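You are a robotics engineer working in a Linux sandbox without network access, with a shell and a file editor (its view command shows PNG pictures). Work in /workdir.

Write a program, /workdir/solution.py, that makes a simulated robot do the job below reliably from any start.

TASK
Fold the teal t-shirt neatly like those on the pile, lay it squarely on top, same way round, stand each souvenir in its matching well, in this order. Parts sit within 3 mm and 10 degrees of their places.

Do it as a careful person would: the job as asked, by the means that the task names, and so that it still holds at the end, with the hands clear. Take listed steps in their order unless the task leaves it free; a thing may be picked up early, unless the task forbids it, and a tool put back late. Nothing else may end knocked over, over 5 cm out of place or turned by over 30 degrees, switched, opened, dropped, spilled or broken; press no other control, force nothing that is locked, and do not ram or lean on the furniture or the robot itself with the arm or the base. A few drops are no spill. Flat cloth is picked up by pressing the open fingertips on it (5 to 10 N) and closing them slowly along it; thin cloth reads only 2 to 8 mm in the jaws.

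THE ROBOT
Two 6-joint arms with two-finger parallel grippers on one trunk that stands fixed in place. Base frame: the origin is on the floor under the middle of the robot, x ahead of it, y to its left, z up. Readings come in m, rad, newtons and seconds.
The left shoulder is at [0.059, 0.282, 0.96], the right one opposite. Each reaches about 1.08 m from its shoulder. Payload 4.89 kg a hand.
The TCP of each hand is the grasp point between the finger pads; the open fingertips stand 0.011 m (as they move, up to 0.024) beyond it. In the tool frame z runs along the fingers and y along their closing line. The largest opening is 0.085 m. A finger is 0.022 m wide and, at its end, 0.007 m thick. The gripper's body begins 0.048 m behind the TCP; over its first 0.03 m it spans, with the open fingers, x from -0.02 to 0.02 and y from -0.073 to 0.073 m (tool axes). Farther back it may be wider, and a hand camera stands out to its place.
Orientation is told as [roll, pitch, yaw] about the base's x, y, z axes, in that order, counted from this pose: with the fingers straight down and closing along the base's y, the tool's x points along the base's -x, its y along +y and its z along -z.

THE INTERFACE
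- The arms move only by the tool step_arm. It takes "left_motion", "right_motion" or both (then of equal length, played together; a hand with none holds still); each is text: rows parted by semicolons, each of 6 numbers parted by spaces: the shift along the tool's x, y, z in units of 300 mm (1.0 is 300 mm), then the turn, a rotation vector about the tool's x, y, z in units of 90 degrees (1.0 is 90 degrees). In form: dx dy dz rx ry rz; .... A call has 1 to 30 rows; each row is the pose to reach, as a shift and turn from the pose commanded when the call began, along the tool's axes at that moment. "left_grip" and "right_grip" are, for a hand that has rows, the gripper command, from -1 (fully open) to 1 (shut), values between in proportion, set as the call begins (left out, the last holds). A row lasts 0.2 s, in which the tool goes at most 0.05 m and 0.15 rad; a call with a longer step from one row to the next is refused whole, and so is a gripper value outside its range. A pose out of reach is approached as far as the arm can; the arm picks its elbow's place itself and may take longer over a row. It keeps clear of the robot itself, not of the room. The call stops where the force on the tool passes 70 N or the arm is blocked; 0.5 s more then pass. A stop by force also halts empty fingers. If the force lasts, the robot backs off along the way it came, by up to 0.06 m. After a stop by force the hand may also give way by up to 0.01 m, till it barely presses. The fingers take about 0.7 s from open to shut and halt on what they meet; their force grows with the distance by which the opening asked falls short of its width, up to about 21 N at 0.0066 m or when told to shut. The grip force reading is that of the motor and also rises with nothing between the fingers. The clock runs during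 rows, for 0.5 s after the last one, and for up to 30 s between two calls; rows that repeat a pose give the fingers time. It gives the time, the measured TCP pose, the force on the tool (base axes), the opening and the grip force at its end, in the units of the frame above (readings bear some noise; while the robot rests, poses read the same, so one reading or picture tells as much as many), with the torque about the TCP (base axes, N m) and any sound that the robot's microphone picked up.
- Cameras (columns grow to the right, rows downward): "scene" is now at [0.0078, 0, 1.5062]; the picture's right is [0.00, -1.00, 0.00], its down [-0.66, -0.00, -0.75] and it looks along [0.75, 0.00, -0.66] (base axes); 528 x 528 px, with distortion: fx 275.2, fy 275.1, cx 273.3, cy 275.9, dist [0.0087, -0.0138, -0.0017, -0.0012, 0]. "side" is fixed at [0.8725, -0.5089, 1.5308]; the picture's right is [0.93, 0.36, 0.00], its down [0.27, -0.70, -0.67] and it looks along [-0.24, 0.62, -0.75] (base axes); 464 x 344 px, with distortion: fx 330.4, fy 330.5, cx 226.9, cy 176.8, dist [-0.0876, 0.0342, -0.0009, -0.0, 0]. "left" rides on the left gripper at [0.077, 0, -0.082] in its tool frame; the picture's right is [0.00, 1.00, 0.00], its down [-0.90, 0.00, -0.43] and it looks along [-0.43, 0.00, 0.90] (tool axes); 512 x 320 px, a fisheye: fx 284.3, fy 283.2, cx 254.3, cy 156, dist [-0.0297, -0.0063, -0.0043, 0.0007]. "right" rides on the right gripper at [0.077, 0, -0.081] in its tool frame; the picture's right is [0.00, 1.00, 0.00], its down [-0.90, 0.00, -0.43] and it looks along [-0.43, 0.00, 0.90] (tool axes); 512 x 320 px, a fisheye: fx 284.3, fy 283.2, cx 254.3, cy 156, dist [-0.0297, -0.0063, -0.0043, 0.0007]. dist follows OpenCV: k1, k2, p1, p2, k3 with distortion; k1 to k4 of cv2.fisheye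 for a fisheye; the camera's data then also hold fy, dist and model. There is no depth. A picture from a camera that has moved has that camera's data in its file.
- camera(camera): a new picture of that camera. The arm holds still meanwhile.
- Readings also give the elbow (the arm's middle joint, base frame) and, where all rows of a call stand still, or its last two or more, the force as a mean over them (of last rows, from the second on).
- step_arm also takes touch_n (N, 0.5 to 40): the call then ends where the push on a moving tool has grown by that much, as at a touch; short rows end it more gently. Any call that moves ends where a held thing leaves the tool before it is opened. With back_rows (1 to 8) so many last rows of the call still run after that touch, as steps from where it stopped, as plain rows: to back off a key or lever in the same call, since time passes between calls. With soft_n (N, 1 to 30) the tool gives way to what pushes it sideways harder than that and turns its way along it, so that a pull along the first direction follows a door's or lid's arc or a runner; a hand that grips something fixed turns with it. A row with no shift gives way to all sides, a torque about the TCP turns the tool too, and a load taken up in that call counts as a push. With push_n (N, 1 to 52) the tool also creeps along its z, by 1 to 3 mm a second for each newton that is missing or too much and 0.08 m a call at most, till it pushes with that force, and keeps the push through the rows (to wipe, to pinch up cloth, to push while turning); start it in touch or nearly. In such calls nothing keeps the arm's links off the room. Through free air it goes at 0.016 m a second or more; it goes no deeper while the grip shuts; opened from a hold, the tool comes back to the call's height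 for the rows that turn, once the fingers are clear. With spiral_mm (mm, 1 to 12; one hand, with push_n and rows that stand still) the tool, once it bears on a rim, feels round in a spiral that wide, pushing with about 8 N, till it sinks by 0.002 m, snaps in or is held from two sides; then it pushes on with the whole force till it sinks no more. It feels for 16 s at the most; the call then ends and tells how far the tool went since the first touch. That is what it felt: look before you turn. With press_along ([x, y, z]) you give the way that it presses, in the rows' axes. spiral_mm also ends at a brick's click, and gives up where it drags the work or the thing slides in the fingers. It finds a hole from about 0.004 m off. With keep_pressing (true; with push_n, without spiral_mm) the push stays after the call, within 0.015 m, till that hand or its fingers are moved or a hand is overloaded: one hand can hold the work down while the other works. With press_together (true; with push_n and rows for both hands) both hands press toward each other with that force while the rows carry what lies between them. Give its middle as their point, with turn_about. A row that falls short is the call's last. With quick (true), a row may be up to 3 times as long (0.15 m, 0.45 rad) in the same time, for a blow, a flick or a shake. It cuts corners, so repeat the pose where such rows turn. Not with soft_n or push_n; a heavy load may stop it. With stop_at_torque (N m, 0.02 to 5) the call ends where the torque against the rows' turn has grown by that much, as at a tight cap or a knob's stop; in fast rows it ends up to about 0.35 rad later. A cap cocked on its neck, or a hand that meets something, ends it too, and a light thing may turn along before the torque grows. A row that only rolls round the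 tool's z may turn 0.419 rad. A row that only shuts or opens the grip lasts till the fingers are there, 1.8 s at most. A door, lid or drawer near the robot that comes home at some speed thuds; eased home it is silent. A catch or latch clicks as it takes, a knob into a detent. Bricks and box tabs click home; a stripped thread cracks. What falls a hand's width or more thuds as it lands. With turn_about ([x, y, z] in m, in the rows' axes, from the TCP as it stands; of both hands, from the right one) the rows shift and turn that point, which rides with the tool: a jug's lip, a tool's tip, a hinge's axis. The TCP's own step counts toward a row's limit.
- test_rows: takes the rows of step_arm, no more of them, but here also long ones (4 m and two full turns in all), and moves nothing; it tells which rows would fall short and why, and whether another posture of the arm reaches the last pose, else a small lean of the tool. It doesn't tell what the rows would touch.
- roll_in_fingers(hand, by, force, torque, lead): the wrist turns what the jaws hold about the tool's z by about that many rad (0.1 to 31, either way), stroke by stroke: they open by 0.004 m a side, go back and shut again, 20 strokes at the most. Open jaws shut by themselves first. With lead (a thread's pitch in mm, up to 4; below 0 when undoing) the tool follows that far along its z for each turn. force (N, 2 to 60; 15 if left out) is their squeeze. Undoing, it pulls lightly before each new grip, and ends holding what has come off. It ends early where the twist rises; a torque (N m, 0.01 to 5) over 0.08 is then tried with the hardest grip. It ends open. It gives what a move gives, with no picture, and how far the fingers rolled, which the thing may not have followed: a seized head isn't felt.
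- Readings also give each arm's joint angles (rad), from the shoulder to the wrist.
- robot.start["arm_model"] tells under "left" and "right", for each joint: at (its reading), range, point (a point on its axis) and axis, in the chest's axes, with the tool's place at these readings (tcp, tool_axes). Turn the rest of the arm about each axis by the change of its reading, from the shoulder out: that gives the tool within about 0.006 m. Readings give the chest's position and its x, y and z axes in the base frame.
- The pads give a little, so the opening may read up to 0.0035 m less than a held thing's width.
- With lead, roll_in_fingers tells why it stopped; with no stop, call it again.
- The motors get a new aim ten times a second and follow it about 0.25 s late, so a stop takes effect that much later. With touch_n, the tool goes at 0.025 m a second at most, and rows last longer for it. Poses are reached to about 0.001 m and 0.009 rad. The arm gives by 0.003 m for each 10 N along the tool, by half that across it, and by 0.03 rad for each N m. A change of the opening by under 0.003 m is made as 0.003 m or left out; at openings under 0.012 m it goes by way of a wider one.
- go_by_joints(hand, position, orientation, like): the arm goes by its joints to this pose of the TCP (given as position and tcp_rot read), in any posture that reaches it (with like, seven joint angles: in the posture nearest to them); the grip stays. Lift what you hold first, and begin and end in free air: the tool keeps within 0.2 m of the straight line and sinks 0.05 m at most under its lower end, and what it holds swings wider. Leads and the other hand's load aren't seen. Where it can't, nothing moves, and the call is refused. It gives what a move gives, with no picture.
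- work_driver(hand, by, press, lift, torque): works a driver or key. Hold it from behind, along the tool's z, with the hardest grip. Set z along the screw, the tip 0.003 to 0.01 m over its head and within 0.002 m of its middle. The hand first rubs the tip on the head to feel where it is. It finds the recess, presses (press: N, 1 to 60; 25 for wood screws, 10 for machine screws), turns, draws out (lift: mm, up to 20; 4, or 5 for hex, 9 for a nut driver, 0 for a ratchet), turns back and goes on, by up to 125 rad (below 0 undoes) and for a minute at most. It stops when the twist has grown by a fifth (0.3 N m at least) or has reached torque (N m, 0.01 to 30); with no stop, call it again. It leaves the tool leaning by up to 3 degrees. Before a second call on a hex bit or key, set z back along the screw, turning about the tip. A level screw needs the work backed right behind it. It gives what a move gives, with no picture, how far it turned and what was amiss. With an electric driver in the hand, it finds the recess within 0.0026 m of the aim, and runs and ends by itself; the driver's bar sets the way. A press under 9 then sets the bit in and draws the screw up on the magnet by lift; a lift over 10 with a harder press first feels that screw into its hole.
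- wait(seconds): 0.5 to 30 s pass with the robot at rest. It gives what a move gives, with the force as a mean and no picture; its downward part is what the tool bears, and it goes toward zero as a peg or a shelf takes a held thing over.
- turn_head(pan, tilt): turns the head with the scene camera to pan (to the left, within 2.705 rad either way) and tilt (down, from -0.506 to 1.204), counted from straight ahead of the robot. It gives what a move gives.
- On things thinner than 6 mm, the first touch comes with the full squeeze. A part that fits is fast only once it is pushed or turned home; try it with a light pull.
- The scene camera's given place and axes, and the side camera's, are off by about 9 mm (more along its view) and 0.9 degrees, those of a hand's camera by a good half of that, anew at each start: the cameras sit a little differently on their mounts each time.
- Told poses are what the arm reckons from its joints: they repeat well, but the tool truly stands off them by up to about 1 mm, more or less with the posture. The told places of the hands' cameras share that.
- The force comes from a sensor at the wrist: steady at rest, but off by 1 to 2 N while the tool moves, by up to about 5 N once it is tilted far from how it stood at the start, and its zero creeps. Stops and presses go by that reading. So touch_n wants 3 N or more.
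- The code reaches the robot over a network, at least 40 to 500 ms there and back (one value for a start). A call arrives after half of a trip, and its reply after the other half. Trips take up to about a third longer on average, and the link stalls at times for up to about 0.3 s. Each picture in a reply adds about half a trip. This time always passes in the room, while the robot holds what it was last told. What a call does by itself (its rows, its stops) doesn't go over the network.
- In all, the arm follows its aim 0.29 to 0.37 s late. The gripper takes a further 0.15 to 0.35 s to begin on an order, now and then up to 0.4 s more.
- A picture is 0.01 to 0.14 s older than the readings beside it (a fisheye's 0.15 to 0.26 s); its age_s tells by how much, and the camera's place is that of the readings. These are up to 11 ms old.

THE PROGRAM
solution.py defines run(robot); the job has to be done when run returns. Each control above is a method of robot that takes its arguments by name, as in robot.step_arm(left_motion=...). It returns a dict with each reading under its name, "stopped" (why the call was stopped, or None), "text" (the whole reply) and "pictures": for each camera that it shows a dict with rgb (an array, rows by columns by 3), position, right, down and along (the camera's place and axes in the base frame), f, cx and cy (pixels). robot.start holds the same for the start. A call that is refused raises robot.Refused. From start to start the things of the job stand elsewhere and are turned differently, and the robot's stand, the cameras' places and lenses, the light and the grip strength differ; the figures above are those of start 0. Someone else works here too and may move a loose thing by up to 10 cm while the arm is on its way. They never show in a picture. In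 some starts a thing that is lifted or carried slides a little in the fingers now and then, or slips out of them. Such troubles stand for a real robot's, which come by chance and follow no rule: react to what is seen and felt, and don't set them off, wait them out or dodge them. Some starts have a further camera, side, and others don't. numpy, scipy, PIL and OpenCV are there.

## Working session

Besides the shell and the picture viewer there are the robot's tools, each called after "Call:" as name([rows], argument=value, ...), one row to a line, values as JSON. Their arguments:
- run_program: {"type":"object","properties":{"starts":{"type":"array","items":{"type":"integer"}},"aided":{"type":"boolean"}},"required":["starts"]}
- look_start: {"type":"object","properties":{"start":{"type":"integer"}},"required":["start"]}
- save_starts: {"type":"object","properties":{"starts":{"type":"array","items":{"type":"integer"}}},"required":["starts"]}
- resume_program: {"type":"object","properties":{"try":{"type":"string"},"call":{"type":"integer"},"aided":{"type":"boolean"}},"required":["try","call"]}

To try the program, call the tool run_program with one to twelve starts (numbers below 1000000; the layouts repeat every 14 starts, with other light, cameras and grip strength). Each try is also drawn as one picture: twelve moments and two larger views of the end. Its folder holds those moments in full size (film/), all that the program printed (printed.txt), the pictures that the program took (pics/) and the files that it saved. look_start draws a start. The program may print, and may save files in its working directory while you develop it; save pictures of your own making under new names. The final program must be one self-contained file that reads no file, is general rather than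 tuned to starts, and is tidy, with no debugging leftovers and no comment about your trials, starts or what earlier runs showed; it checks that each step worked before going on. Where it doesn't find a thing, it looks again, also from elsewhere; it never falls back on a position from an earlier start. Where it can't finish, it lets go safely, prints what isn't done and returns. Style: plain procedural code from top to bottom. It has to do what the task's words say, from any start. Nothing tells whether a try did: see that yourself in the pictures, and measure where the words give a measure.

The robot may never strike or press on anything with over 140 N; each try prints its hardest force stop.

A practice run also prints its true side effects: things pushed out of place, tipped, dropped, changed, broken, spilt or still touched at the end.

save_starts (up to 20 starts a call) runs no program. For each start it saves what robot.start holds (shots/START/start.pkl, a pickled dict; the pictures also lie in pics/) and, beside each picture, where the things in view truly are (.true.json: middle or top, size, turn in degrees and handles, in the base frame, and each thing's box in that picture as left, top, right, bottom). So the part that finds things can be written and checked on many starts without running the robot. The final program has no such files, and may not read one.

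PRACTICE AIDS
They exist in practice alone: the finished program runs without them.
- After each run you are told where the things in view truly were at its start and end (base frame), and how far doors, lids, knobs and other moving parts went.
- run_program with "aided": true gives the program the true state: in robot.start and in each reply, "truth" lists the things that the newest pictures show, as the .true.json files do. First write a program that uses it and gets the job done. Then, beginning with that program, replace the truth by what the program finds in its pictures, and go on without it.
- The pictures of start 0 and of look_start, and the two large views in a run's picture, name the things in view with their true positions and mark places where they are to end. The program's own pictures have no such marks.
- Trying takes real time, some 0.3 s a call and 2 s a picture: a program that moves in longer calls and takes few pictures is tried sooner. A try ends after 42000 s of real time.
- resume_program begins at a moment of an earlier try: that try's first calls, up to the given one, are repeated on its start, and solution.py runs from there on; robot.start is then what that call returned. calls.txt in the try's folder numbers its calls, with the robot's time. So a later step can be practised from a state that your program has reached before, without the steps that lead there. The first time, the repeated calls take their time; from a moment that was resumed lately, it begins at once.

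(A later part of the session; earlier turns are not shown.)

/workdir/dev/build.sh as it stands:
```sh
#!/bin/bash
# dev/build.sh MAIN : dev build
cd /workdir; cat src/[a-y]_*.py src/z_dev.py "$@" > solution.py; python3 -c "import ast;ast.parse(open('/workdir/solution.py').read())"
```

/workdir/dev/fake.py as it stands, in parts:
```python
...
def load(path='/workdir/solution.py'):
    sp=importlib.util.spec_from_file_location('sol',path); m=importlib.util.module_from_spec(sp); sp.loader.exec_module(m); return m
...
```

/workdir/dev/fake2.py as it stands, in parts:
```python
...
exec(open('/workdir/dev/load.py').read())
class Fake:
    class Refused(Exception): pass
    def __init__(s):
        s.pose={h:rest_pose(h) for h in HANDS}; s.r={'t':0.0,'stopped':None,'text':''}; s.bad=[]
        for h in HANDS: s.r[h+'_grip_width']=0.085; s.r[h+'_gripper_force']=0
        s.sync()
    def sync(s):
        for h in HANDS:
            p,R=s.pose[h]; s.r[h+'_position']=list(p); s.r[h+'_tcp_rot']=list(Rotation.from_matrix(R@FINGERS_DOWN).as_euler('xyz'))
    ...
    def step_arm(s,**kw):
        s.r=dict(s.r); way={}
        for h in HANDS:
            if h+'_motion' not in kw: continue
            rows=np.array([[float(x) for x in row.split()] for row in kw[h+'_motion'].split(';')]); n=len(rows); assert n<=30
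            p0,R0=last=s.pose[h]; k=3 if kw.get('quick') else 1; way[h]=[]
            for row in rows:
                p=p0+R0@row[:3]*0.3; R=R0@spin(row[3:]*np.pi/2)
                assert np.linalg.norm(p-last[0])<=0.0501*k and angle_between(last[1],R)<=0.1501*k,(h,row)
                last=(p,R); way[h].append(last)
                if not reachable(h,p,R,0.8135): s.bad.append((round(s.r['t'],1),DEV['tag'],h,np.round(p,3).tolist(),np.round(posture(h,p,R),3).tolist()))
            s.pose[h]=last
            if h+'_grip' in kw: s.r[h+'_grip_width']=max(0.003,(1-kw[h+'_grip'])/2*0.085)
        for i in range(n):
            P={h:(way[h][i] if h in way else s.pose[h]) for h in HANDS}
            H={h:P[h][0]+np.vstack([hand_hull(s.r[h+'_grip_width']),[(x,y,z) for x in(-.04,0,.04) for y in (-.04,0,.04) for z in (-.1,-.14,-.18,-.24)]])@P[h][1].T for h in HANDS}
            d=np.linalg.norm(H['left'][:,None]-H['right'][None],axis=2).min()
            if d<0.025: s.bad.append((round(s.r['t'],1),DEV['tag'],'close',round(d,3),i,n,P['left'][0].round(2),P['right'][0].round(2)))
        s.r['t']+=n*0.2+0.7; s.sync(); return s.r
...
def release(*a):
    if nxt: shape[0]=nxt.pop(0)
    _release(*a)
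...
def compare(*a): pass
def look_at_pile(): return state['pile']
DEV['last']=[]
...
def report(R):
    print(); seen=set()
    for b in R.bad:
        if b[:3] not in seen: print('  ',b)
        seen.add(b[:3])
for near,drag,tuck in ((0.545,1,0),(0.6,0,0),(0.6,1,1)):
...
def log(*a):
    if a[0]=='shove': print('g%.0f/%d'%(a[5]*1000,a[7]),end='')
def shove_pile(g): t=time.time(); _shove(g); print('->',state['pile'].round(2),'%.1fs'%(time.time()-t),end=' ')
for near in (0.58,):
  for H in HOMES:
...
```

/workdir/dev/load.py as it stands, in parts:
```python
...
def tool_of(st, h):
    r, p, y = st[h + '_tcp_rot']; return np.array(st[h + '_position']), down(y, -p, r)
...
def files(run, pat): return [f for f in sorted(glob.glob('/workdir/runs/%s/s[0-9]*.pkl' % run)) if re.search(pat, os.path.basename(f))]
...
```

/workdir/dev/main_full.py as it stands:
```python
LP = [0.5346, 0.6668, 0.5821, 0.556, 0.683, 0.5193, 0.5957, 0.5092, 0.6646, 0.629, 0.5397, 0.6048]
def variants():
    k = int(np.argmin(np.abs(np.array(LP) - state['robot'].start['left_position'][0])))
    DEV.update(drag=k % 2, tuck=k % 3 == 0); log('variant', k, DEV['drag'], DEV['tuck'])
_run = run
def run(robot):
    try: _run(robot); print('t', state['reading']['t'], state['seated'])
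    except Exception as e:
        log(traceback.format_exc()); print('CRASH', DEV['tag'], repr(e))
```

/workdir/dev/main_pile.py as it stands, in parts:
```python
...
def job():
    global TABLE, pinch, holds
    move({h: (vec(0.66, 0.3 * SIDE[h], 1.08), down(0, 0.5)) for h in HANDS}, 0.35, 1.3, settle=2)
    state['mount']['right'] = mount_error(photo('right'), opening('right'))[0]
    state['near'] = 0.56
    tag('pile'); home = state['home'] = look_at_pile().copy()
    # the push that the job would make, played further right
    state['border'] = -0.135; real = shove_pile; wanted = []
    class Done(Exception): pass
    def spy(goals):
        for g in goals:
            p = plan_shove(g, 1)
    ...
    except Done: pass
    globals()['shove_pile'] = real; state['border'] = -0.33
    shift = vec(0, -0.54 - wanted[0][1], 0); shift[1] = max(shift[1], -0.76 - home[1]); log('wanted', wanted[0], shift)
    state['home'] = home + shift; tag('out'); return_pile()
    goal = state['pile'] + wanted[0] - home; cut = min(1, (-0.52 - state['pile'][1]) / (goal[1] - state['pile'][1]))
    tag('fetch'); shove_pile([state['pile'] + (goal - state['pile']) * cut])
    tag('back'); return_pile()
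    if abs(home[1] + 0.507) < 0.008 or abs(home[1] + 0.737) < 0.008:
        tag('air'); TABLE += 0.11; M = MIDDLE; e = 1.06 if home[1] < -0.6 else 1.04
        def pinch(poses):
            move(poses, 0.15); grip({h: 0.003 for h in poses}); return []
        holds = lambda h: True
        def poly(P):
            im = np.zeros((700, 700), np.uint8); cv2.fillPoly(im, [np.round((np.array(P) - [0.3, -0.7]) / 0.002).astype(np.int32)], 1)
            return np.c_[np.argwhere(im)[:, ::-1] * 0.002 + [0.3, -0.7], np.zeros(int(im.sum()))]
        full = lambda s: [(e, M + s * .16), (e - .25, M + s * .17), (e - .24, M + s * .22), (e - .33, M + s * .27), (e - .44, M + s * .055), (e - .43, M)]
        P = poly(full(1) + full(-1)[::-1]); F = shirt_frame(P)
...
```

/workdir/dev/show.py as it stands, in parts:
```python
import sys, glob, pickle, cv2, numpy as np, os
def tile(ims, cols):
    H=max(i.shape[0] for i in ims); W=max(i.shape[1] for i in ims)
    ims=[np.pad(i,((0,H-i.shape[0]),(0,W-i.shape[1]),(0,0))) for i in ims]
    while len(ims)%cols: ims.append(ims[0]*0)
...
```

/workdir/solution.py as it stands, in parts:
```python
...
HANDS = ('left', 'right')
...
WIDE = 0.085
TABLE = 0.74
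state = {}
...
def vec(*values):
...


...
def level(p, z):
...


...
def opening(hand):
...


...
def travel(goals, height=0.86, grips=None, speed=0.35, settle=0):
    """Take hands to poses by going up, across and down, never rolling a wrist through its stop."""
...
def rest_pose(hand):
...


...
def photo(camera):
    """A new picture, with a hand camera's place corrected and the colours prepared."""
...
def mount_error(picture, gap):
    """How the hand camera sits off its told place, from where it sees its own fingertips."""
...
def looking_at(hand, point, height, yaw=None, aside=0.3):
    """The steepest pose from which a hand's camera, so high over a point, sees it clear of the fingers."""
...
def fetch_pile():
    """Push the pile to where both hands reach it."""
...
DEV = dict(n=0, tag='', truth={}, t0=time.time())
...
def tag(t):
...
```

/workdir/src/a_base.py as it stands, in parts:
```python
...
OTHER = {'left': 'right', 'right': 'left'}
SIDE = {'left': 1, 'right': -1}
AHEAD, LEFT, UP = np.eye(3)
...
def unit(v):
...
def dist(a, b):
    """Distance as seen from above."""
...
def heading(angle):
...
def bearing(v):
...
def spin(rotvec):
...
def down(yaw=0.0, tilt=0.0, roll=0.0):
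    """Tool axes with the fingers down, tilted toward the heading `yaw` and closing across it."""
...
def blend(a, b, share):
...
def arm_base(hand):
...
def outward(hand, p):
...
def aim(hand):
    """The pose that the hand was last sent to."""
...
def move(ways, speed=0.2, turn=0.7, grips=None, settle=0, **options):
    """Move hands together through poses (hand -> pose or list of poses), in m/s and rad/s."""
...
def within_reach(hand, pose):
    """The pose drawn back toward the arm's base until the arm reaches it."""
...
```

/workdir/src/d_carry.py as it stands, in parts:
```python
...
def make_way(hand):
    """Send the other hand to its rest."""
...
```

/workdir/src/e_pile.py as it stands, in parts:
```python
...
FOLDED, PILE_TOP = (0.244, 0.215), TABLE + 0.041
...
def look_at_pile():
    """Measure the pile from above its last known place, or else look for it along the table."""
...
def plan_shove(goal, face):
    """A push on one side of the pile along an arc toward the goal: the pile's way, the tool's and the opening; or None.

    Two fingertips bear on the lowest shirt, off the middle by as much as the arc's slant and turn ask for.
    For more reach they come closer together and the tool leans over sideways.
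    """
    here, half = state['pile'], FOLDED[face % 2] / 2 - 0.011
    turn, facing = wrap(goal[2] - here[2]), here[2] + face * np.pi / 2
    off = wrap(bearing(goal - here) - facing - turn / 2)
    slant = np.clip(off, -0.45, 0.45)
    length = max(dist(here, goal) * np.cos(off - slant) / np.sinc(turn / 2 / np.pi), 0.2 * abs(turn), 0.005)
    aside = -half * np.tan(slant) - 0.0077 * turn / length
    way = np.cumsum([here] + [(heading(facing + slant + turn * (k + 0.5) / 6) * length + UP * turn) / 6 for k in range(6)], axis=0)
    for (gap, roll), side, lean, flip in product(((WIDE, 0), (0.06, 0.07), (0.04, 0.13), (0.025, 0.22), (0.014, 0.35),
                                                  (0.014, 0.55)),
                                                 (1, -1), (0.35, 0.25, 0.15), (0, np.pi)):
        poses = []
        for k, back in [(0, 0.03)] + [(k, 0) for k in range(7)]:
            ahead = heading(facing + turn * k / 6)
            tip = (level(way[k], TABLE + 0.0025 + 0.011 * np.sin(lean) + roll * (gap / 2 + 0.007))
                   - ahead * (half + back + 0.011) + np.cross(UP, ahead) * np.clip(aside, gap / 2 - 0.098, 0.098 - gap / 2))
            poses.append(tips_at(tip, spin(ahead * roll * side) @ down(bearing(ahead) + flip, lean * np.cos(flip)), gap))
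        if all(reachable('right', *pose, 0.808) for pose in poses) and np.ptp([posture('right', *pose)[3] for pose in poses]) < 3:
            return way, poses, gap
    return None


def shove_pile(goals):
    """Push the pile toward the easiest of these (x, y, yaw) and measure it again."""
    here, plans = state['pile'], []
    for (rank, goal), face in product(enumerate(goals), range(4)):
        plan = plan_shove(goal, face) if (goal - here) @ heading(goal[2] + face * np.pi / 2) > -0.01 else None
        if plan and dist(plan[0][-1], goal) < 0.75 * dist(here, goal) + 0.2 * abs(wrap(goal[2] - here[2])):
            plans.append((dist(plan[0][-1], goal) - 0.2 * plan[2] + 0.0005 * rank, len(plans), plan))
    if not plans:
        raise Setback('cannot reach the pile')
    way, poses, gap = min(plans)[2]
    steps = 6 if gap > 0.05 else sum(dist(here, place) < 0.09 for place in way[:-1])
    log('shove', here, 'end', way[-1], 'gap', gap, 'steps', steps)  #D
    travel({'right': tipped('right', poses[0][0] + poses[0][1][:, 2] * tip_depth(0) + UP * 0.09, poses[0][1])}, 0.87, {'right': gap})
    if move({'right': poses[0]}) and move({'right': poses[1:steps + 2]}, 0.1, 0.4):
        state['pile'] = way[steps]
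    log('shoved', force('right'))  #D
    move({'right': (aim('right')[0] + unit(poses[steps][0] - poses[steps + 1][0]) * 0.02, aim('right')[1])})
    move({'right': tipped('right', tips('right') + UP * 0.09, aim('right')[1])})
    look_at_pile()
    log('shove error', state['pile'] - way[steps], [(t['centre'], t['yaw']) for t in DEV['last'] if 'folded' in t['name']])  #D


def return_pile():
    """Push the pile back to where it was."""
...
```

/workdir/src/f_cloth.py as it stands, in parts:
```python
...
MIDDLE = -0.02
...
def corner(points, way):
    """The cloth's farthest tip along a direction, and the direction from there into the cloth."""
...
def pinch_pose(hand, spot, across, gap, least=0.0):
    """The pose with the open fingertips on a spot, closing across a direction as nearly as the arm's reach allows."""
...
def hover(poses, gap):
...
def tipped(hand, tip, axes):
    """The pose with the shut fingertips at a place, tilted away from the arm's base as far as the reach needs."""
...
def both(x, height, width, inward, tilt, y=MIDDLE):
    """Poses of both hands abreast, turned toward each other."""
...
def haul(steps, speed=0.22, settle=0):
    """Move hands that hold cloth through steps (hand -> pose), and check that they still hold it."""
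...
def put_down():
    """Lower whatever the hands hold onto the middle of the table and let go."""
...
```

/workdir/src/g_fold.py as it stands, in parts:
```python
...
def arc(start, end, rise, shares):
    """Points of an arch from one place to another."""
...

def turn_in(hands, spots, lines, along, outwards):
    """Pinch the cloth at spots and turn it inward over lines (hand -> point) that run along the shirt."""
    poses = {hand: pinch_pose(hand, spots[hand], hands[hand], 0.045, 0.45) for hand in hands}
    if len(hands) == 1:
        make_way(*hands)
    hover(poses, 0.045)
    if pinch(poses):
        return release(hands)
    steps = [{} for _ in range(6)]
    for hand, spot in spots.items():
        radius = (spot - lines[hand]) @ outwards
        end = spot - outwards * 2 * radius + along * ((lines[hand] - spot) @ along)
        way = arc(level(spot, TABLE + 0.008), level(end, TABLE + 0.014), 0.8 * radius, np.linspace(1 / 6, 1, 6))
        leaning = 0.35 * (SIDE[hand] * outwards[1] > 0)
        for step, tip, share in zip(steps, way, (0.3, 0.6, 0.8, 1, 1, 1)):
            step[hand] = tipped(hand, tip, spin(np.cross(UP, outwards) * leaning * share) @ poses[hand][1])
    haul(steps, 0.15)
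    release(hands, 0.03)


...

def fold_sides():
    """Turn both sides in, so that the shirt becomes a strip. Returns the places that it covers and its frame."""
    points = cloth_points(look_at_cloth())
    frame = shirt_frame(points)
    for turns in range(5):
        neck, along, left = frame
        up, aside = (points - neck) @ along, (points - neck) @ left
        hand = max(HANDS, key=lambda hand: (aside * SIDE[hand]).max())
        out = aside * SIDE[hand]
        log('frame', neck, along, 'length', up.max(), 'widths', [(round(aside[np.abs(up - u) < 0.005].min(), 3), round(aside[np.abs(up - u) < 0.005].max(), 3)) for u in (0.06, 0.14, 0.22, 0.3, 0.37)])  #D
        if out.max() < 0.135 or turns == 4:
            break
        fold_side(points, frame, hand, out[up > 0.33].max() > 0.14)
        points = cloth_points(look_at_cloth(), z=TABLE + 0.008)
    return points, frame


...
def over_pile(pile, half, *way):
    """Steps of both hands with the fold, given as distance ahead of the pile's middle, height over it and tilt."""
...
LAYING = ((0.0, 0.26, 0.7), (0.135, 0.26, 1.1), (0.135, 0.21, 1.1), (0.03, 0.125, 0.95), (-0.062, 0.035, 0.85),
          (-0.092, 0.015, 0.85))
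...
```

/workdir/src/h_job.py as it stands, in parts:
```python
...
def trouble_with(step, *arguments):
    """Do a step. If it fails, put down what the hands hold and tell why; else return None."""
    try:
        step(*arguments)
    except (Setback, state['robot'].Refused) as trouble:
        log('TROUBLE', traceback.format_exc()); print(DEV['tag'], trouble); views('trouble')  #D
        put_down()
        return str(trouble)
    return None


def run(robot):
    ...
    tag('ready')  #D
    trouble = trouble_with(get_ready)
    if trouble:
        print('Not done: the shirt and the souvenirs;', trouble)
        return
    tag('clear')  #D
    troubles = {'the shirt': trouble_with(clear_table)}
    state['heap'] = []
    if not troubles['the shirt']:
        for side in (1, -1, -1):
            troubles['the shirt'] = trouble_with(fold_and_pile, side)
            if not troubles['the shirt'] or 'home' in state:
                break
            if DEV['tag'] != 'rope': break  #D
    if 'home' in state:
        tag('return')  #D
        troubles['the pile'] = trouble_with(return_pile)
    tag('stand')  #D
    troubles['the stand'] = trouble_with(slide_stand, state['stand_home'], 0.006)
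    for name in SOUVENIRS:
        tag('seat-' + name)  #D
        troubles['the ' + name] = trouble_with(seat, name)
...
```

```bash
cd /workdir && python3 - <<'EOF'
p='/workdir/src/e_pile.py'; s=open(p).read()
s=s.replace("(0.014, 0.35),\n                                                  (0.014, 0.55)),","(0.014, 0.35)),"); open(p,'w').write(s)
s=open('/workdir/dev/main_pile.py').read()
a=s.index("    state['mount']['right']"); b=s.index("        tag('air')")
s=s[:a]+"    if 1:\n"+s[b:].replace("e = 1.06 if home[1] < -0.6 else 1.04","e = 1.06")
s+='''        TABLE -= 0.11
        for h in HANDS: state['mount'][h] = mount_error(photo(h), opening(h))[0]
        state['near'] = 0.56; state['border'] = -0.4
        tag('pile'); home = state['home'] = look_at_pile().copy(); state['border'] = -0.135
        def look():
            travel({'left': rest_pose('left'), 'right': looking_at('right', level(state['pile'], PILE_TOP), 0.4, aside=0.38)}, 0.95, {'right': WIDE}, settle=2); photo('right')
            t = DEV['truth']['pile'] = max([x for x in DEV['last'] if 'folded' in x['name']], key=lambda x: x['centre'][2])
            state['pile'] = vec(*t['centre'][:2], np.radians(t['yaw'] + 90)); return state['pile']
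        globals()['look_at_pile'] = look
        tag('fetch'); fetch_pile(); tag('back'); return_pile()
'''
open('/workdir/dev/main_air.py','w').write(s)
EOF
dev/build.sh dev/main_air.py; tail -32 solution.py | head -12
```

```text
def run(robot):
    state.update(robot=robot, reading=robot.start, mount={}, table_colour={}, seated=[], heap=[], top=PILE_TOP, border=-0.33)
    state['aim'] = {hand: measured(hand) for hand in HANDS}
    try: job()
    except Exception as e:
        log(traceback.format_exc()); print('FAILED', DEV['tag'], repr(e))
def job():
    global TABLE, pinch, holds
    move({h: (vec(0.66, 0.3 * SIDE[h], 1.08), down(0, 0.5)) for h in HANDS}, 0.35, 1.3, settle=2)
    if 1:
        tag('air'); TABLE += 0.11; M = MIDDLE; e = 1.06
        def pinch(poses):
```

Call:
run_program(starts=[0,5,13], aided=true)

```text
start 0: the program ran to its end; ended at 9 s after 5 calls; force stops 0; side effects: none; picture: runs/016_start0/film.png
truly, at the start (base frame, m): teal t-shirt middle [0.744, -0.255, 0.766], its own corners (two of the hem, then the upper outer ends) [[0.692, -0.284, 0.746], [0.713, -0.235, 0.742], [0.758, -0.288, 0.741], [0.727, -0.11, 0.747]], the middle of its top edge [0.78, -0.213, 0.742], 20% lying open; souvenir stand middle [0.896, 0.136, 0.747], turned -163.0 degrees; white souvenir pawn middle [0.691, 0.142, 0.762], turned -91.0 degrees; yellow souvenir cube middle [0.836, 0.264, 0.752], turned 6.0 degrees; red souvenir house middle [0.809, 0.013, 0.758], turned -1.0 degrees; purple souvenir tower middle [0.677, 0.294, 0.767], turned 101.0 degrees; orange souvenir vase middle [0.708, -0.007, 0.763], turned 61.0 degrees
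truly, at the end (base frame, m): teal t-shirt middle [0.744, -0.255, 0.766], its own corners (two of the hem, then the upper outer ends) [[0.692, -0.284, 0.746], [0.713, -0.235, 0.742], [0.758, -0.288, 0.741], [0.727, -0.11, 0.747]], the middle of its top edge [0.78, -0.213, 0.742], 20% lying open; souvenir stand middle [0.896, 0.136, 0.747], turned -163.0 degrees; white souvenir pawn middle [0.691, 0.142, 0.762], turned -91.0 degrees; yellow souvenir cube middle [0.836, 0.264, 0.752], turned 6.0 degrees; red souvenir house middle [0.809, 0.013, 0.758], turned -1.0 degrees; purple souvenir tower middle [0.677, 0.294, 0.767], turned 101.0 degrees; orange souvenir vase middle [0.708, -0.007, 0.763], turned 61.0 degrees
FAILED air Setback('the arms were held up')

start 5: the program ran to its end; ended at 7 s after 5 calls; force stops 0; side effects: none; picture: runs/016_start5/film.png
truly, at the start (base frame, m): teal t-shirt middle [0.836, -0.254, 0.766], its own corners (two of the hem, then the upper outer ends) [[0.779, -0.273, 0.746], [0.809, -0.228, 0.742], [0.843, -0.288, 0.741], [0.846, -0.109, 0.747]], the middle of its top edge [0.879, -0.219, 0.742], 21% lying open; souvenir stand middle [0.927, 0.188, 0.747], turned -145.0 degrees; white souvenir pawn middle [0.689, 0.013, 0.762], turned -130.0 degrees; yellow souvenir cube middle [0.709, 0.223, 0.752], turned 115.0 degrees; red souvenir house middle [0.786, 0.151, 0.758], turned -64.0 degrees; purple souvenir tower middle [0.72, 0.13, 0.767], turned -17.0 degrees; orange souvenir vase middle [0.65, 0.092, 0.763], turned 89.0 degrees
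truly, at the end (base frame, m): teal t-shirt middle [0.836, -0.254, 0.766], its own corners (two of the hem, then the upper outer ends) [[0.779, -0.273, 0.746], [0.809, -0.228, 0.742], [0.843, -0.288, 0.741], [0.846, -0.109, 0.747]], the middle of its top edge [0.879, -0.219, 0.742], 21% lying open; souvenir stand middle [0.927, 0.188, 0.747], turned -145.0 degrees; white souvenir pawn middle [0.689, 0.013, 0.762], turned -130.0 degrees; yellow souvenir cube middle [0.709, 0.223, 0.752], turned 115.0 degrees; red souvenir house middle [0.786, 0.151, 0.758], turned -64.0 degrees; purple souvenir tower middle [0.72, 0.13, 0.767], turned -17.0 degrees; orange souvenir vase middle [0.65, 0.092, 0.763], turned 89.0 degrees
FAILED air Setback('the arms were held up')

start 13: the program ran to its end; ended at 7 s after 5 calls; force stops 0; side effects: none; picture: runs/016_start13/film.png
truly, at the start (base frame, m): teal t-shirt middle [0.72, -0.195, 0.766], its own corners (two of the hem, then the upper outer ends) [[0.668, -0.224, 0.746], [0.689, -0.175, 0.742], [0.734, -0.228, 0.741], [0.703, -0.05, 0.747]], the middle of its top edge [0.756, -0.153, 0.742], 20% lying open; souvenir stand middle [0.918, 0.205, 0.747], turned 13.0 degrees; white souvenir pawn middle [0.794, 0.245, 0.762], turned 153.0 degrees; yellow souvenir cube middle [0.721, 0.106, 0.752], turned 10.0 degrees; red souvenir house middle [0.714, 0.003, 0.758], turned -34.0 degrees; purple souvenir tower middle [0.788, 0.05, 0.767], turned -107.0 degrees; orange souvenir vase middle [0.707, 0.22, 0.763], turned 45.0 degrees
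truly, at the end (base frame, m): teal t-shirt middle [0.72, -0.195, 0.766], its own corners (two of the hem, then the upper outer ends) [[0.668, -0.224, 0.746], [0.689, -0.175, 0.742], [0.734, -0.228, 0.741], [0.703, -0.05, 0.747]], the middle of its top edge [0.756, -0.153, 0.742], 20% lying open; souvenir stand middle [0.918, 0.205, 0.747], turned 13.0 degrees; white souvenir pawn middle [0.794, 0.245, 0.762], turned 153.0 degrees; yellow souvenir cube middle [0.721, 0.106, 0.752], turned 10.0 degrees; red souvenir house middle [0.714, 0.003, 0.758], turned -34.0 degrees; purple souvenir tower middle [0.788, 0.05, 0.767], turned -107.0 degrees; orange souvenir vase middle [0.707, 0.22, 0.763], turned 45.0 degrees
FAILED air Setback('the arms were held up')
```

```bash
cd /workdir && cat runs/016_start5/log.txt | cut -c1-400 | head -12; cat runs/016_start5/calls.txt | cut -c1-200
```

```text
[1.7|3] == air
[4.5|13] side left {'right': (np.float64(0.11426933790409376), np.float64(0.24916237169267375)), 'left': (np.float64(0.4029999999999999), np.float64(0.14799999999999996))}
[7.3|16]    !! False  ['left hand out of reach, approached as far as the arm can: row 7 (row 7: the arm would meet the other arm; short by 0.031 m and 0.175 rad)', 'right hand out of reach, approached as far as the arm can: row 7 (row 7: the arm would meet the other arm; short by 0.044 m and 0.105 rad)']
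[7.3|16] Traceback (most recent call last):
  File "solution.py", line 1699, in run
    try: job()
         ~~~^^
  File "solution.py", line 1716, in job
    look_at_cloth(); fold_side(P, F, h, True); views('air')
                     ~~~~~~~~~^^^^^^^^^^^^^^^
  File "solution.py", line 1450, in fold_side
    turn_in(across, spots, lines, along, outwards)
1 1.7 s step_arm
2 4.5 s step_arm
3 4.7 s camera
4 4.9 s camera
5 7.3 s step_arm
```

```bash
cd /workdir && cat > dev/links.py <<'EOF'
def chain(hand, p, axes):
    s, z = -SIDE[hand], axes[:, 2]; B = arm_base(hand)
    wrist = np.asarray(p) - 0.242 * z - B
    swing = bearing(wrist) - np.arcsin(np.clip(s * 0.134 / np.hypot(wrist[0], wrist[1]), -1, 1))
    u, v = heading(swing), heading(swing + np.pi / 2)
    link = unit(np.cross(z, v))
    x, y = (wrist - 0.1 * link) @ u, wrist[2] - 0.1 * link[2]
    stretch = np.hypot(x, y)
    elbow = np.arccos(np.clip((stretch ** 2 - 0.425 ** 2 - 0.392 ** 2) / (2 * 0.425 * 0.392), -1, 1))
    sh = np.arctan2(x, y) - np.arctan2(0.392 * np.sin(elbow), 0.425 + 0.392 * np.cos(elbow))
    E = B + 0.425 * (u * np.sin(sh) + UP * np.cos(sh)); F = B + u * x + UP * y; W = B + wrist
    off = s * v * 0.138
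    return [('upper', B + off, E + off, 0.06), ('elbow', E + off, E, 0.06), ('fore', E, F, 0.045), ('w1', F, W - 0.1 * link, 0.045), ('w2', W - 0.1 * link, W + 0.04 * link, 0.045),
            ('tool', W - 0.05 * z, p - 0.07 * z, 0.042), ('fing', p - 0.05 * z, p, 0.02), ('cam', p + axes @ vec(0.077, 0, -0.09), p + axes @ vec(0.03, 0, -0.11), 0.022)]
def clearance(L, R):
    best = (9,)
    for n, a, b, r in chain('left', *L):
        A = np.linspace(a, b, 14)
        for m, c, d, q in chain('right', *R):
            best = min(best, (round(float(np.linalg.norm(A[:, None] - np.linspace(c, d, 14)[None], axis=2).min() - r - q), 3), n, m))
    return best
EOF
cat > dev/t28.py <<'EOF'
exec(open('/workdir/dev/load.py').read()); exec(open('/workdir/dev/links.py').read())
TABLE+=0.11
A={h:within_reach(h,(vec(0.78,MIDDLE+SIDE[h]*0.15,1.07),down(-SIDE[h]*np.pi/2,-0.08))) for h in HANDS}
print('look',clearance(A['left'],A['right']))
sp={'left':vec(1.025,0.128,0),'right':vec(0.736,0.229,0)}
B={'left':pinch_pose('left',sp['left'],AHEAD,0.045,0.45),'right':pinch_pose('right',sp['right'],heading(outward('right',sp['right'])),0.045,0.45)}
for s in np.linspace(0,1,11): print(round(s,1),clearance(*[blend(A[h],(B[h][0]+UP*0.04,B[h][1]),s) for h in HANDS]))
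print(chain('left',*B['left'])[2],chain('right',*B['right'])[4])
st=pickle.load(open(files('016_start5','air_left')[0],'rb'))['state']; print(st['left_elbow'],chain('left',*tool_of(st,'left'))[1])
TABLE-=0.11
for yw in (0,0.3,0.6):
  for st in over_pile(vec(0.76,-0.29,yw),0.08,*LAYING)[1::4]: print('lay',clearance(st['left'],st['right']))
b=both(1.02,0.012,0.075,0.8,0.55); print('tuck',clearance(b['left'],b['right']))
EOF
python3 dev/t28.py
```

```text
look (0.155, 'w2', 'w2')
0.0 (0.155, 'w2', 'w2')
0.1 (0.138, 'w2', 'w2')
0.2 (0.122, 'w2', 'w2')
0.3 (0.104, 'w2', 'w2')
0.4 (0.084, 'w2', 'w2')
0.5 (0.062, 'w2', 'w2')
0.6 (0.039, 'w2', 'w2')
0.7 (0.02, 'w1', 'w2')
0.8 (0.009, 'w1', 'tool')
0.9 (0.018, 'w1', 'tool')
1.0 (0.036, 'fore', 'tool')
('fore', array([0.457 , 0.3463, 1.0927]), array([0.8379, 0.2756, 1.0332]), 0.045) ('w2', array([0.5839, 0.1032, 1.0493]), array([0.688 , 0.1749, 1.1095]), 0.045)
[0.3319, 0.348, 1.2782] ('elbow', array([0.3018, 0.2204, 1.2784]), array([0.3338, 0.3546, 1.2784]), 0.06)
lay (0.132, 'tool', 'tool')
lay (0.132, 'tool', 'tool')
lay (0.132, 'tool', 'tool')
lay (0.132, 'tool', 'tool')
lay (0.132, 'tool', 'tool')
lay (0.104, 'tool', 'upper')
tuck (0.054, 'fing', 'fing')
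```

```bash
cd /workdir && cat > dev/t28.py <<'EOF'
exec(open('/workdir/dev/load.py').read()); exec(open('/workdir/dev/links.py').read())
for hand in HANDS:
  o=OTHER[hand]; S=SIDE[hand]
  for hy,sy,st in product((0,0.4),(0.8,1.2,1.5),(0.45,0.65)):
    hem=vec(1.02,MIDDLE+S*0.148,TABLE); sl=vec(0.736,MIDDLE+S*0.25,TABLE); out=LEFT*S
    H=pinch_pose(hand,hem,heading(-S*hy),0.045,0.45); L=pinch_pose(o,sl,heading(S*sy),0.045,st); cs=[]
    for s,share in zip(np.linspace(0,1,7),(0,0.3,0.6,0.8,1,1,1)):
        a=arc(hem,hem-out*0.086,0.035,[s])[0]; b=arc(sl,sl-out*0.274,0.11,[s])[0]
        P={hand:tipped(hand,a,spin(np.cross(UP,out)*0.35*share)@H[1]),o:tipped(o,b,L[1])}
        cs.append(clearance(P['left'],P['right']))
    print(hand,hy,sy,st,min(cs),int(np.argmin([c[0] for c in cs])),'tilt',round(np.arccos(-L[1][2,2]),2),'yaw',round(bearing(L[1][:,2]),2),'hem tilt',round(np.arccos(-H[1][2,2]),2))
EOF
python3 dev/t28.py
```

```text
left 0 0.8 0.45 (0.035, 'w1', 'tool') 2 tilt 0.45 yaw 0.8 hem tilt 0.45
left 0 0.8 0.65 (0.052, 'w1', 'tool') 2 tilt 0.65 yaw 0.8 hem tilt 0.45
left 0 1.2 0.45 (0.016, 'w1', 'w2') 0 tilt 0.45 yaw 1.2 hem tilt 0.45
left 0 1.2 0.65 (0.033, 'w1', 'w2') 0 tilt 0.65 yaw 1.2 hem tilt 0.45
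left 0 1.5 0.45 (-0.013, 'w1', 'w2') 0 tilt 0.45 yaw 1.5 hem tilt 0.45
left 0 1.5 0.65 (-0.003, 'w1', 'w2') 0 tilt 0.65 yaw 1.5 hem tilt 0.45
left 0.4 0.8 0.45 (0.048, 'w1', 'tool') 1 tilt 0.45 yaw 0.8 hem tilt 0.45
left 0.4 0.8 0.65 (0.066, 'w1', 'tool') 1 tilt 0.65 yaw 0.8 hem tilt 0.45
left 0.4 1.2 0.45 (0.031, 'w1', 'w2') 0 tilt 0.45 yaw 1.2 hem tilt 0.45
left 0.4 1.2 0.65 (0.053, 'w1', 'tool') 1 tilt 0.65 yaw 1.2 hem tilt 0.45
left 0.4 1.5 0.45 (0.006, 'w1', 'w2') 0 tilt 0.45 yaw 1.5 hem tilt 0.45
left 0.4 1.5 0.65 (0.032, 'w1', 'w2') 0 tilt 0.65 yaw 1.5 hem tilt 0.45
right 0 0.8 0.45 (0.033, 'tool', 'w1') 2 tilt 0.45 yaw -0.8 hem tilt 0.45
right 0 0.8 0.65 (0.05, 'tool', 'w1') 2 tilt 0.65 yaw -0.8 hem tilt 0.45
right 0 1.2 0.45 (0.017, 'w2', 'w1') 0 tilt 0.45 yaw -1.2 hem tilt 0.45
right 0 1.2 0.65 (0.032, 'w2', 'w1') 0 tilt 0.65 yaw -1.2 hem tilt 0.45
right 0 1.5 0.45 (-0.013, 'w2', 'w1') 0 tilt 0.45 yaw -1.5 hem tilt 0.45
right 0 1.5 0.65 (-0.006, 'w2', 'w1') 0 tilt 0.65 yaw -1.5 hem tilt 0.45
right 0.4 0.8 0.45 (0.047, 'tool', 'w1') 1 tilt 0.45 yaw -0.8 hem tilt 0.45
right 0.4 0.8 0.65 (0.065, 'tool', 'w1') 1 tilt 0.65 yaw -0.8 hem tilt 0.45
right 0.4 1.2 0.45 (0.029, 'w2', 'w1') 0 tilt 0.45 yaw -1.2 hem tilt 0.45
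right 0.4 1.2 0.65 (0.051, 'tool', 'w1') 1 tilt 0.65 yaw -1.2 hem tilt 0.45
right 0.4 1.5 0.45 (0.004, 'w2', 'w1') 0 tilt 0.45 yaw -1.5 hem tilt 0.45
right 0.4 1.5 0.65 (0.028, 'w2', 'w1') 0 tilt 0.65 yaw -1.5 hem tilt 0.45
```

```bash
cd /workdir && sed -i 's/for hand in HANDS:$/for hand in HANDS[:1]:/; s/product((0,0.4),(0.8,1.2,1.5),(0.45,0.65))/product((0.4,0.7),(0.3,0.55,0.8),(0.5,0.6))/' dev/t28.py && python3 dev/t28.py
```

```text
left 0.4 0.3 0.5 (0.039, 'fore', 'w2') 0 tilt 0.5 yaw 0.3 hem tilt 0.45
left 0.4 0.3 0.6 (0.034, 'elbow', 'tool') 0 tilt 0.6 yaw 0.3 hem tilt 0.45
left 0.4 0.55 0.5 (0.058, 'w1', 'tool') 1 tilt 0.5 yaw 0.55 hem tilt 0.45
left 0.4 0.55 0.6 (0.067, 'w1', 'tool') 1 tilt 0.6 yaw 0.55 hem tilt 0.45
left 0.4 0.8 0.5 (0.053, 'w1', 'tool') 1 tilt 0.5 yaw 0.8 hem tilt 0.45
left 0.4 0.8 0.6 (0.061, 'w1', 'tool') 1 tilt 0.6 yaw 0.8 hem tilt 0.45
left 0.7 0.3 0.5 (0.042, 'elbow', 'tool') 0 tilt 0.5 yaw 0.3 hem tilt 0.45
left 0.7 0.3 0.6 (0.028, 'elbow', 'tool') 0 tilt 0.6 yaw 0.3 hem tilt 0.45
left 0.7 0.55 0.5 (0.072, 'elbow', 'tool') 0 tilt 0.5 yaw 0.55 hem tilt 0.45
left 0.7 0.55 0.6 (0.066, 'elbow', 'tool') 0 tilt 0.6 yaw 0.55 hem tilt 0.45
left 0.7 0.8 0.5 (0.074, 'w1', 'tool') 1 tilt 0.5 yaw 0.8 hem tilt 0.45
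left 0.7 0.8 0.6 (0.082, 'w1', 'tool') 1 tilt 0.6 yaw 0.8 hem tilt 0.45
```

```bash
cd /workdir && python3 - <<'EOF'
p='/workdir/src/g_fold.py'; s=open(p).read()
a=s.index('def turn_in'); b=s.index('def fold_sides')
s=s[:a]+'''def turn_in(spots, ends, outwards):
    """Pinch one side of the shirt at spots (hand -> place) and swing it inward to the given ends."""
    side = np.sign(outwards[1])
    poses = {hand: pinch_pose(hand, spot, heading(-side * 0.55), 0.045, 0.4) if SIDE[hand] == side
             else pinch_pose(hand, spot, heading(side * 0.7), 0.045, 0.56) for hand, spot in spots.items()}
    if len(spots) == 1:
        make_way(*spots)
    # The hand from the other side comes in low, under its partner's forearm.
    hover({hand: (p + (UP * 0.035 - outwards * 0.18) * (SIDE[hand] != side), axes) for hand, (p, axes) in poses.items()}, 0.045)
    move({hand: (p + UP * 0.04, axes) for hand, (p, axes) in poses.items()}, settle=2)
    if not pinch(poses):
        steps = [{} for _ in range(6)]
        for hand, spot in spots.items():
            way = arc(level(spot, TABLE + 0.008), level(ends[hand], TABLE + 0.016), 0.4 * dist(spot, ends[hand]), np.linspace(1 / 6, 1, 6))
            for step, tip, share in zip(steps, way, (0.3, 0.6, 0.8, 1, 1, 1)):
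                step[hand] = tipped(hand, tip, spin(np.cross(UP, outwards) * 0.25 * share * (SIDE[hand] == side)) @ poses[hand][1])
        haul(steps, 0.15)
    release(spots, 0.03)
    for hand in spots:
        if SIDE[hand] != side:
            move({hand: (vec(0.74, MIDDLE - side * 0.15, 0.9), aim(hand)[1])}, 0.35)


def fold_side(points, frame, hand, with_hem):
    """Turn one side of the shirt in: that side's hand takes the hem's corner, the other one the sleeve."""
    neck, along, left = frame
    outwards = left * SIDE[hand]
    up, out = (points - neck) @ along, (points - neck) @ outwards
    tip, inward = corner(points[up < 0.27], outwards)
    spots = {OTHER[hand]: tip + inward * 0.02}
    if with_hem:
        height = up[out > out[up > up.max() - 0.08].max() - 0.04].max() - 0.035
        spots[hand] = neck + along * height + outwards * (out[np.abs(up - height) < 0.01].max() - 0.014)
    ends = {}
    for holder, spot in spots.items():
        line, pull = (0.105, 0) if holder == hand else (0.113, 0.015)
        ends[holder] = spot - outwards * 2 * ((spot - neck) @ outwards - line) - along * pull
    log('side', hand, {h: np.round([(s - neck) @ along, (s - neck) @ outwards], 3).tolist() for h, s in spots.items()})  #D
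    turn_in(spots, ends, outwards)


'''+s[b:]
open(p,'w').write(s)
p='/workdir/dev/fake2.py'; s=open(p).read()
s=s.replace("class Fake:","exec(open('/workdir/dev/links.py').read())\nclass Fake:")
s=s.replace("            if d<0.025:","            c=clearance(P['left'],P['right'])\n            if c[0]<0.05: s.bad.append((round(s.r['t'],1),DEV['tag'],'links',c,i,n))\n            if d<0.025:")
s=s.replace("def look_at_pile(): return state['pile']","def look_at_pile(): travel({'left': rest_pose('left'), 'right': looking_at('right', level(state['pile'], 0.78), 0.4, aside=0.38)}, 0.95); return state['pile']")
s=s.replace("for near in (0.58,):","for near in ():").replace("        if b[:3] not in seen: print('  ',b)\n        seen.add(b[:3])","        if b[:3] not in seen: print('  ',min([c for c in R.bad if c[:3]==b[:3]],key=lambda c:c[3]))\n        seen.add(b[:3])")
open(p,'w').write(s)
EOF
python3 dev/fake2.py | cut -c1-220
```

```text
0 hem | 88 laydown | 97 sides | 136 half | 151 fetch | [ 0.7818 -0.2972  0.6   ]166 lay | 188 return | 203 end | 
   (187.6, 'return', 'links', (-0.022, 'w2', 'fore'), 14, 15)
   (187.6, 'return', 'close', np.float64(0.013), 10, 15, array([ 0.57, -0.28,  0.9 ]), array([ 0.7 , -0.26,  0.88]))
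   (191.3, 'return', 'links', (-0.054, 'w2', 'fore'), 2, 3)
   (192.6, 'return', 'links', (-0.093, 'w2', 'upper'), 16, 20)
   (197.3, 'return', 'links', (-0.086, 'tool', 'upper'), 0, 1)
   (198.2, 'return', 'links', (-0.1, 'w2', 'upper'), 2, 3)
   (199.5, 'return', 'links', (-0.08, 'tool', 'upper'), 0, 13)
0 hem | 86 laydown | 95 sides | 134 half | 149 fetch | [ 0.7818 -0.2972  0.6   ]164 lay | 185 return | 200 end | 
   (185.0, 'return', 'links', (-0.022, 'w2', 'fore'), 14, 15)
   (185.0, 'return', 'close', np.float64(0.013), 10, 15, array([ 0.57, -0.28,  0.9 ]), array([ 0.7 , -0.26,  0.88]))
   (188.7, 'return', 'links', (-0.054, 'w2', 'fore'), 2, 3)
   (190.0, 'return', 'links', (-0.093, 'w2', 'upper'), 16, 20)
   (194.7, 'return', 'links', (-0.086, 'tool', 'upper'), 0, 1)
   (195.6, 'return', 'links', (-0.1, 'w2', 'upper'), 2, 3)
   (196.9, 'return', 'links', (-0.08, 'tool', 'upper'), 0, 13)
0 hem | 86 laydown | 98 sides | 142 half | 156 fetch | [ 0.7818 -0.2972  0.6   ]172 lay | 193 return | 208 end | 
   (192.9, 'return', 'links', (-0.022, 'w2', 'fore'), 14, 15)
   (192.9, 'return', 'close', np.float64(0.013), 10, 15, array([ 0.57, -0.28,  0.9 ]), array([ 0.7 , -0.26,  0.88]))
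   (196.6, 'return', 'links', (-0.054, 'w2', 'fore'), 2, 3)
   (197.9, 'return', 'links', (-0.093, 'w2', 'upper'), 16, 20)
   (202.6, 'return', 'links', (-0.086, 'tool', 'upper'), 0, 1)
   (203.5, 'return', 'links', (-0.1, 'w2', 'upper'), 2, 3)
   (204.8, 'return', 'links', (-0.08, 'tool', 'upper'), 0, 13)
```

```bash
cd /workdir && sed -i "s/^    way, poses, gap = min(plans)\[2\]/    make_way('right')\n    way, poses, gap = min(plans)[2]/" src/e_pile.py && python3 dev/fake2.py | cut -c1-220 && dev/build.sh dev/main_air.py
```

```text
0 hem | 88 laydown | 97 sides | 136 half | 151 fetch | [ 0.7818 -0.2972  0.6   ]166 lay | 188 return | 205 end | 
0 hem | 86 laydown | 95 sides | 134 half | 149 fetch | [ 0.7818 -0.2972  0.6   ]164 lay | 185 return | 202 end | 
0 hem | 86 laydown | 98 sides | 142 half | 156 fetch | [ 0.7818 -0.2972  0.6   ]172 lay | 193 return | 210 end | 
```

Call:
run_program(starts=[0,5], aided=true)

```text
start 0: the program ran to its end; ended at 72 s after 40 calls; force stops 0; side effects: none; picture: runs/017_start0/film.png
truly, at the start (base frame, m): teal t-shirt middle [0.744, -0.255, 0.766], its own corners (two of the hem, then the upper outer ends) [[0.692, -0.284, 0.746], [0.713, -0.235, 0.742], [0.758, -0.288, 0.741], [0.727, -0.11, 0.747]], the middle of its top edge [0.78, -0.213, 0.742], 20% lying open; souvenir stand middle [0.896, 0.136, 0.747], turned -163.0 degrees; white souvenir pawn middle [0.691, 0.142, 0.762], turned -91.0 degrees; yellow souvenir cube middle [0.836, 0.264, 0.752], turned 6.0 degrees; red souvenir house middle [0.809, 0.013, 0.758], turned -1.0 degrees; purple souvenir tower middle [0.677, 0.294, 0.767], turned 101.0 degrees; orange souvenir vase middle [0.708, -0.007, 0.763], turned 61.0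 degrees
truly, at the end (base frame, m): teal t-shirt middle [0.744, -0.255, 0.766], its own corners (two of the hem, then the upper outer ends) [[0.692, -0.284, 0.746], [0.713, -0.235, 0.742], [0.758, -0.288, 0.741], [0.727, -0.11, 0.747]], the middle of its top edge [0.78, -0.213, 0.742], 20% lying open; souvenir stand middle [0.896, 0.136, 0.747], turned -163.0 degrees; white souvenir pawn middle [0.691, 0.142, 0.762], turned -91.0 degrees; yellow souvenir cube middle [0.836, 0.264, 0.752], turned 6.0 degrees; red souvenir house middle [0.809, 0.013, 0.758], turned -1.0 degrees; purple souvenir tower middle [0.677, 0.294, 0.767], turned 101.0 degrees; orange souvenir vase middle [0.708, -0.007, 0.763], turned 61.0 degrees; folded teal t-shirt middle [0.893, -0.502, 0.771], turned -120.0 degrees; folded teal t-shirt middle [0.898, -0.509, 0.75], turned -122.0 degrees
FAILED pile Setback('cannot find the pile')

start 5: the program ran to its end; ended at 97 s after 57 calls; force stops 0; side effects: none; picture: runs/017_start5/film.png
truly, at the start (base frame, m): teal t-shirt middle [0.836, -0.254, 0.766], its own corners (two of the hem, then the upper outer ends) [[0.779, -0.273, 0.746], [0.809, -0.228, 0.742], [0.843, -0.288, 0.741], [0.846, -0.109, 0.747]], the middle of its top edge [0.879, -0.219, 0.742], 21% lying open; souvenir stand middle [0.927, 0.188, 0.747], turned -145.0 degrees; white souvenir pawn middle [0.689, 0.013, 0.762], turned -130.0 degrees; yellow souvenir cube middle [0.709, 0.223, 0.752], turned 115.0 degrees; red souvenir house middle [0.786, 0.151, 0.758], turned -64.0 degrees; purple souvenir tower middle [0.72, 0.13, 0.767], turned -17.0 degrees; orange souvenir vase middle [0.65, 0.092, 0.763], turned 89.0 degrees
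truly, at the end (base frame, m): teal t-shirt middle [0.828, -0.103, 0.764], its own corners (two of the hem, then the upper outer ends) [[0.774, -0.076, 0.746], [0.82, -0.066, 0.741], [0.817, -0.132, 0.741], [0.928, 0.004, 0.746]], the middle of its top edge [0.894, -0.128, 0.742], 22% lying open; souvenir stand middle [0.927, 0.188, 0.747], turned -145.0 degrees; white souvenir pawn middle [0.689, 0.013, 0.762], turned -130.0 degrees; yellow souvenir cube middle [0.709, 0.223, 0.752], turned 115.0 degrees; red souvenir house middle [0.786, 0.151, 0.758], turned -64.0 degrees; purple souvenir tower middle [0.72, 0.13, 0.767], turned -17.0 degrees; orange souvenir vase middle [0.65, 0.092, 0.763], turned 89.0 degrees; folded teal t-shirt middle [0.854, -0.641, 0.771], turned -75.0 degrees; folded teal t-shirt middle [0.869, -0.635, 0.75], turned -78.0 degrees
```

```bash
cd /workdir && for k in 0 5; do grep -v 'view air' runs/017_start$k/log.txt | cut -c1-260 | head -30; done
```

```text
[2.1|2] == air
[5.3|11] side left {'right': [0.114, 0.249], 'left': [0.403, 0.148]}
[30.4|65] side right {'left': [0.114, 0.251], 'right': [0.403, 0.148]}
[55.4|122] == pile
[61.4|134] pile fit 0.0069 [0.8889, -0.5127, 2.523] 0.15440000593662262 False
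[64.2|140] pile fit 0.0068 [0.8881, -0.5139, 2.5103] 0.18690000474452972 False
[67.7|149] pile fit 0.0072 [0.8924, -0.5118, 2.5784] 0.24879999458789825 False
[70.8|154] pile fit 0.0074 [0.8873, -0.5104, 5.706] 0.1624000072479248 False
[70.8|154] Traceback (most recent call last):
  File "solution.py", line 1703, in run
    try: job()
         ~~~^^
  File "solution.py", line 1725, in job
    tag('pile'); home = state['home'] = look_at_pile().copy(); state['border'] = -0.135
                                        ~~~~~~~~~~~~^^
  File "solution.py", line 1070, in look_at_pile
    raise Setback('cannot find the pile')
<run_path>.Setback: cannot find the pile

[1.8|3] == air
[4.5|12] side left {'right': [0.114, 0.249], 'left': [0.403, 0.148]}
[25.6|47] side right {'left': [0.114, 0.251], 'right': [0.403, 0.148]}
[47.4|96] == pile
[51.1|104] pile fit 0.0022 [0.8578, -0.6388, 0.2909] 0.15700000524520874 False
[51.1|104]   see pile [0.8578, -0.6389, 0.292] err [-3.2, -1.9] -1.3 tilt 0
[51.1|104] == fetch
[52.9|110] shove [0.861, -0.637, 0.3142] end [0.74, -0.2866, 0.3] gap 0.04 steps 2
[60.8|141]    off right 0.0058 0.0092 [1.0, -4.9, 9.5]
[60.8|141] shoved [1.0, -4.9, 9.5]
[66.5|155] shove error [-0.0001, 0.0074, 0.0396] [([0.82, -0.513, 0.771], -70.0), ([0.833, -0.511, 0.75], -73.0)]
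[66.5|155] shove [0.82, -0.513, 0.3491] end [0.74, -0.2866, 0.3] gap 0.085 steps 6
[76.3|253] shoved [0.2, -2.2, 2.6]
[81.9|269] shove error [-0.014, 0.0006, 0.084] [([0.726, -0.286, 0.771], -68.0), ([0.738, -0.279, 0.75], -70.0)]
[81.9|269] == back
[81.9|269] shove [0.726, -0.286, 0.384] end [0.8578, -0.6389, 0.292] gap 0.085 steps 6
[91.8|327] shoved [-0.5, 0.9, 0.7]
[97.2|337] shove error [-0.0038, -0.0021, -0.0302] [([0.854, -0.641, 0.771], -75.0), ([0.869, -0.635, 0.75], -78.0)]
```

```bash
cd /workdir && python3 - <<'EOF'
p='/workdir/src/h_job.py'; s=open(p).read()
s=s.replace('''    """Do a step. If it fails, put down what the hands hold and tell why; else return None."""''','''    """Do a step. Returns why it failed, or None."""''').replace("  #D\n        put_down()\n","  #D\n")
s=s.replace('''            if not troubles['the shirt'] or 'home' in state:
                break
''','''            if not troubles['the shirt']:
                break
            put_down()
            if 'home' in state:
                break
''')
open(p,'w').write(s)
EOF
dev/build.sh dev/main_full.py; cp -r src old/src018
```

```text
(no output)
```

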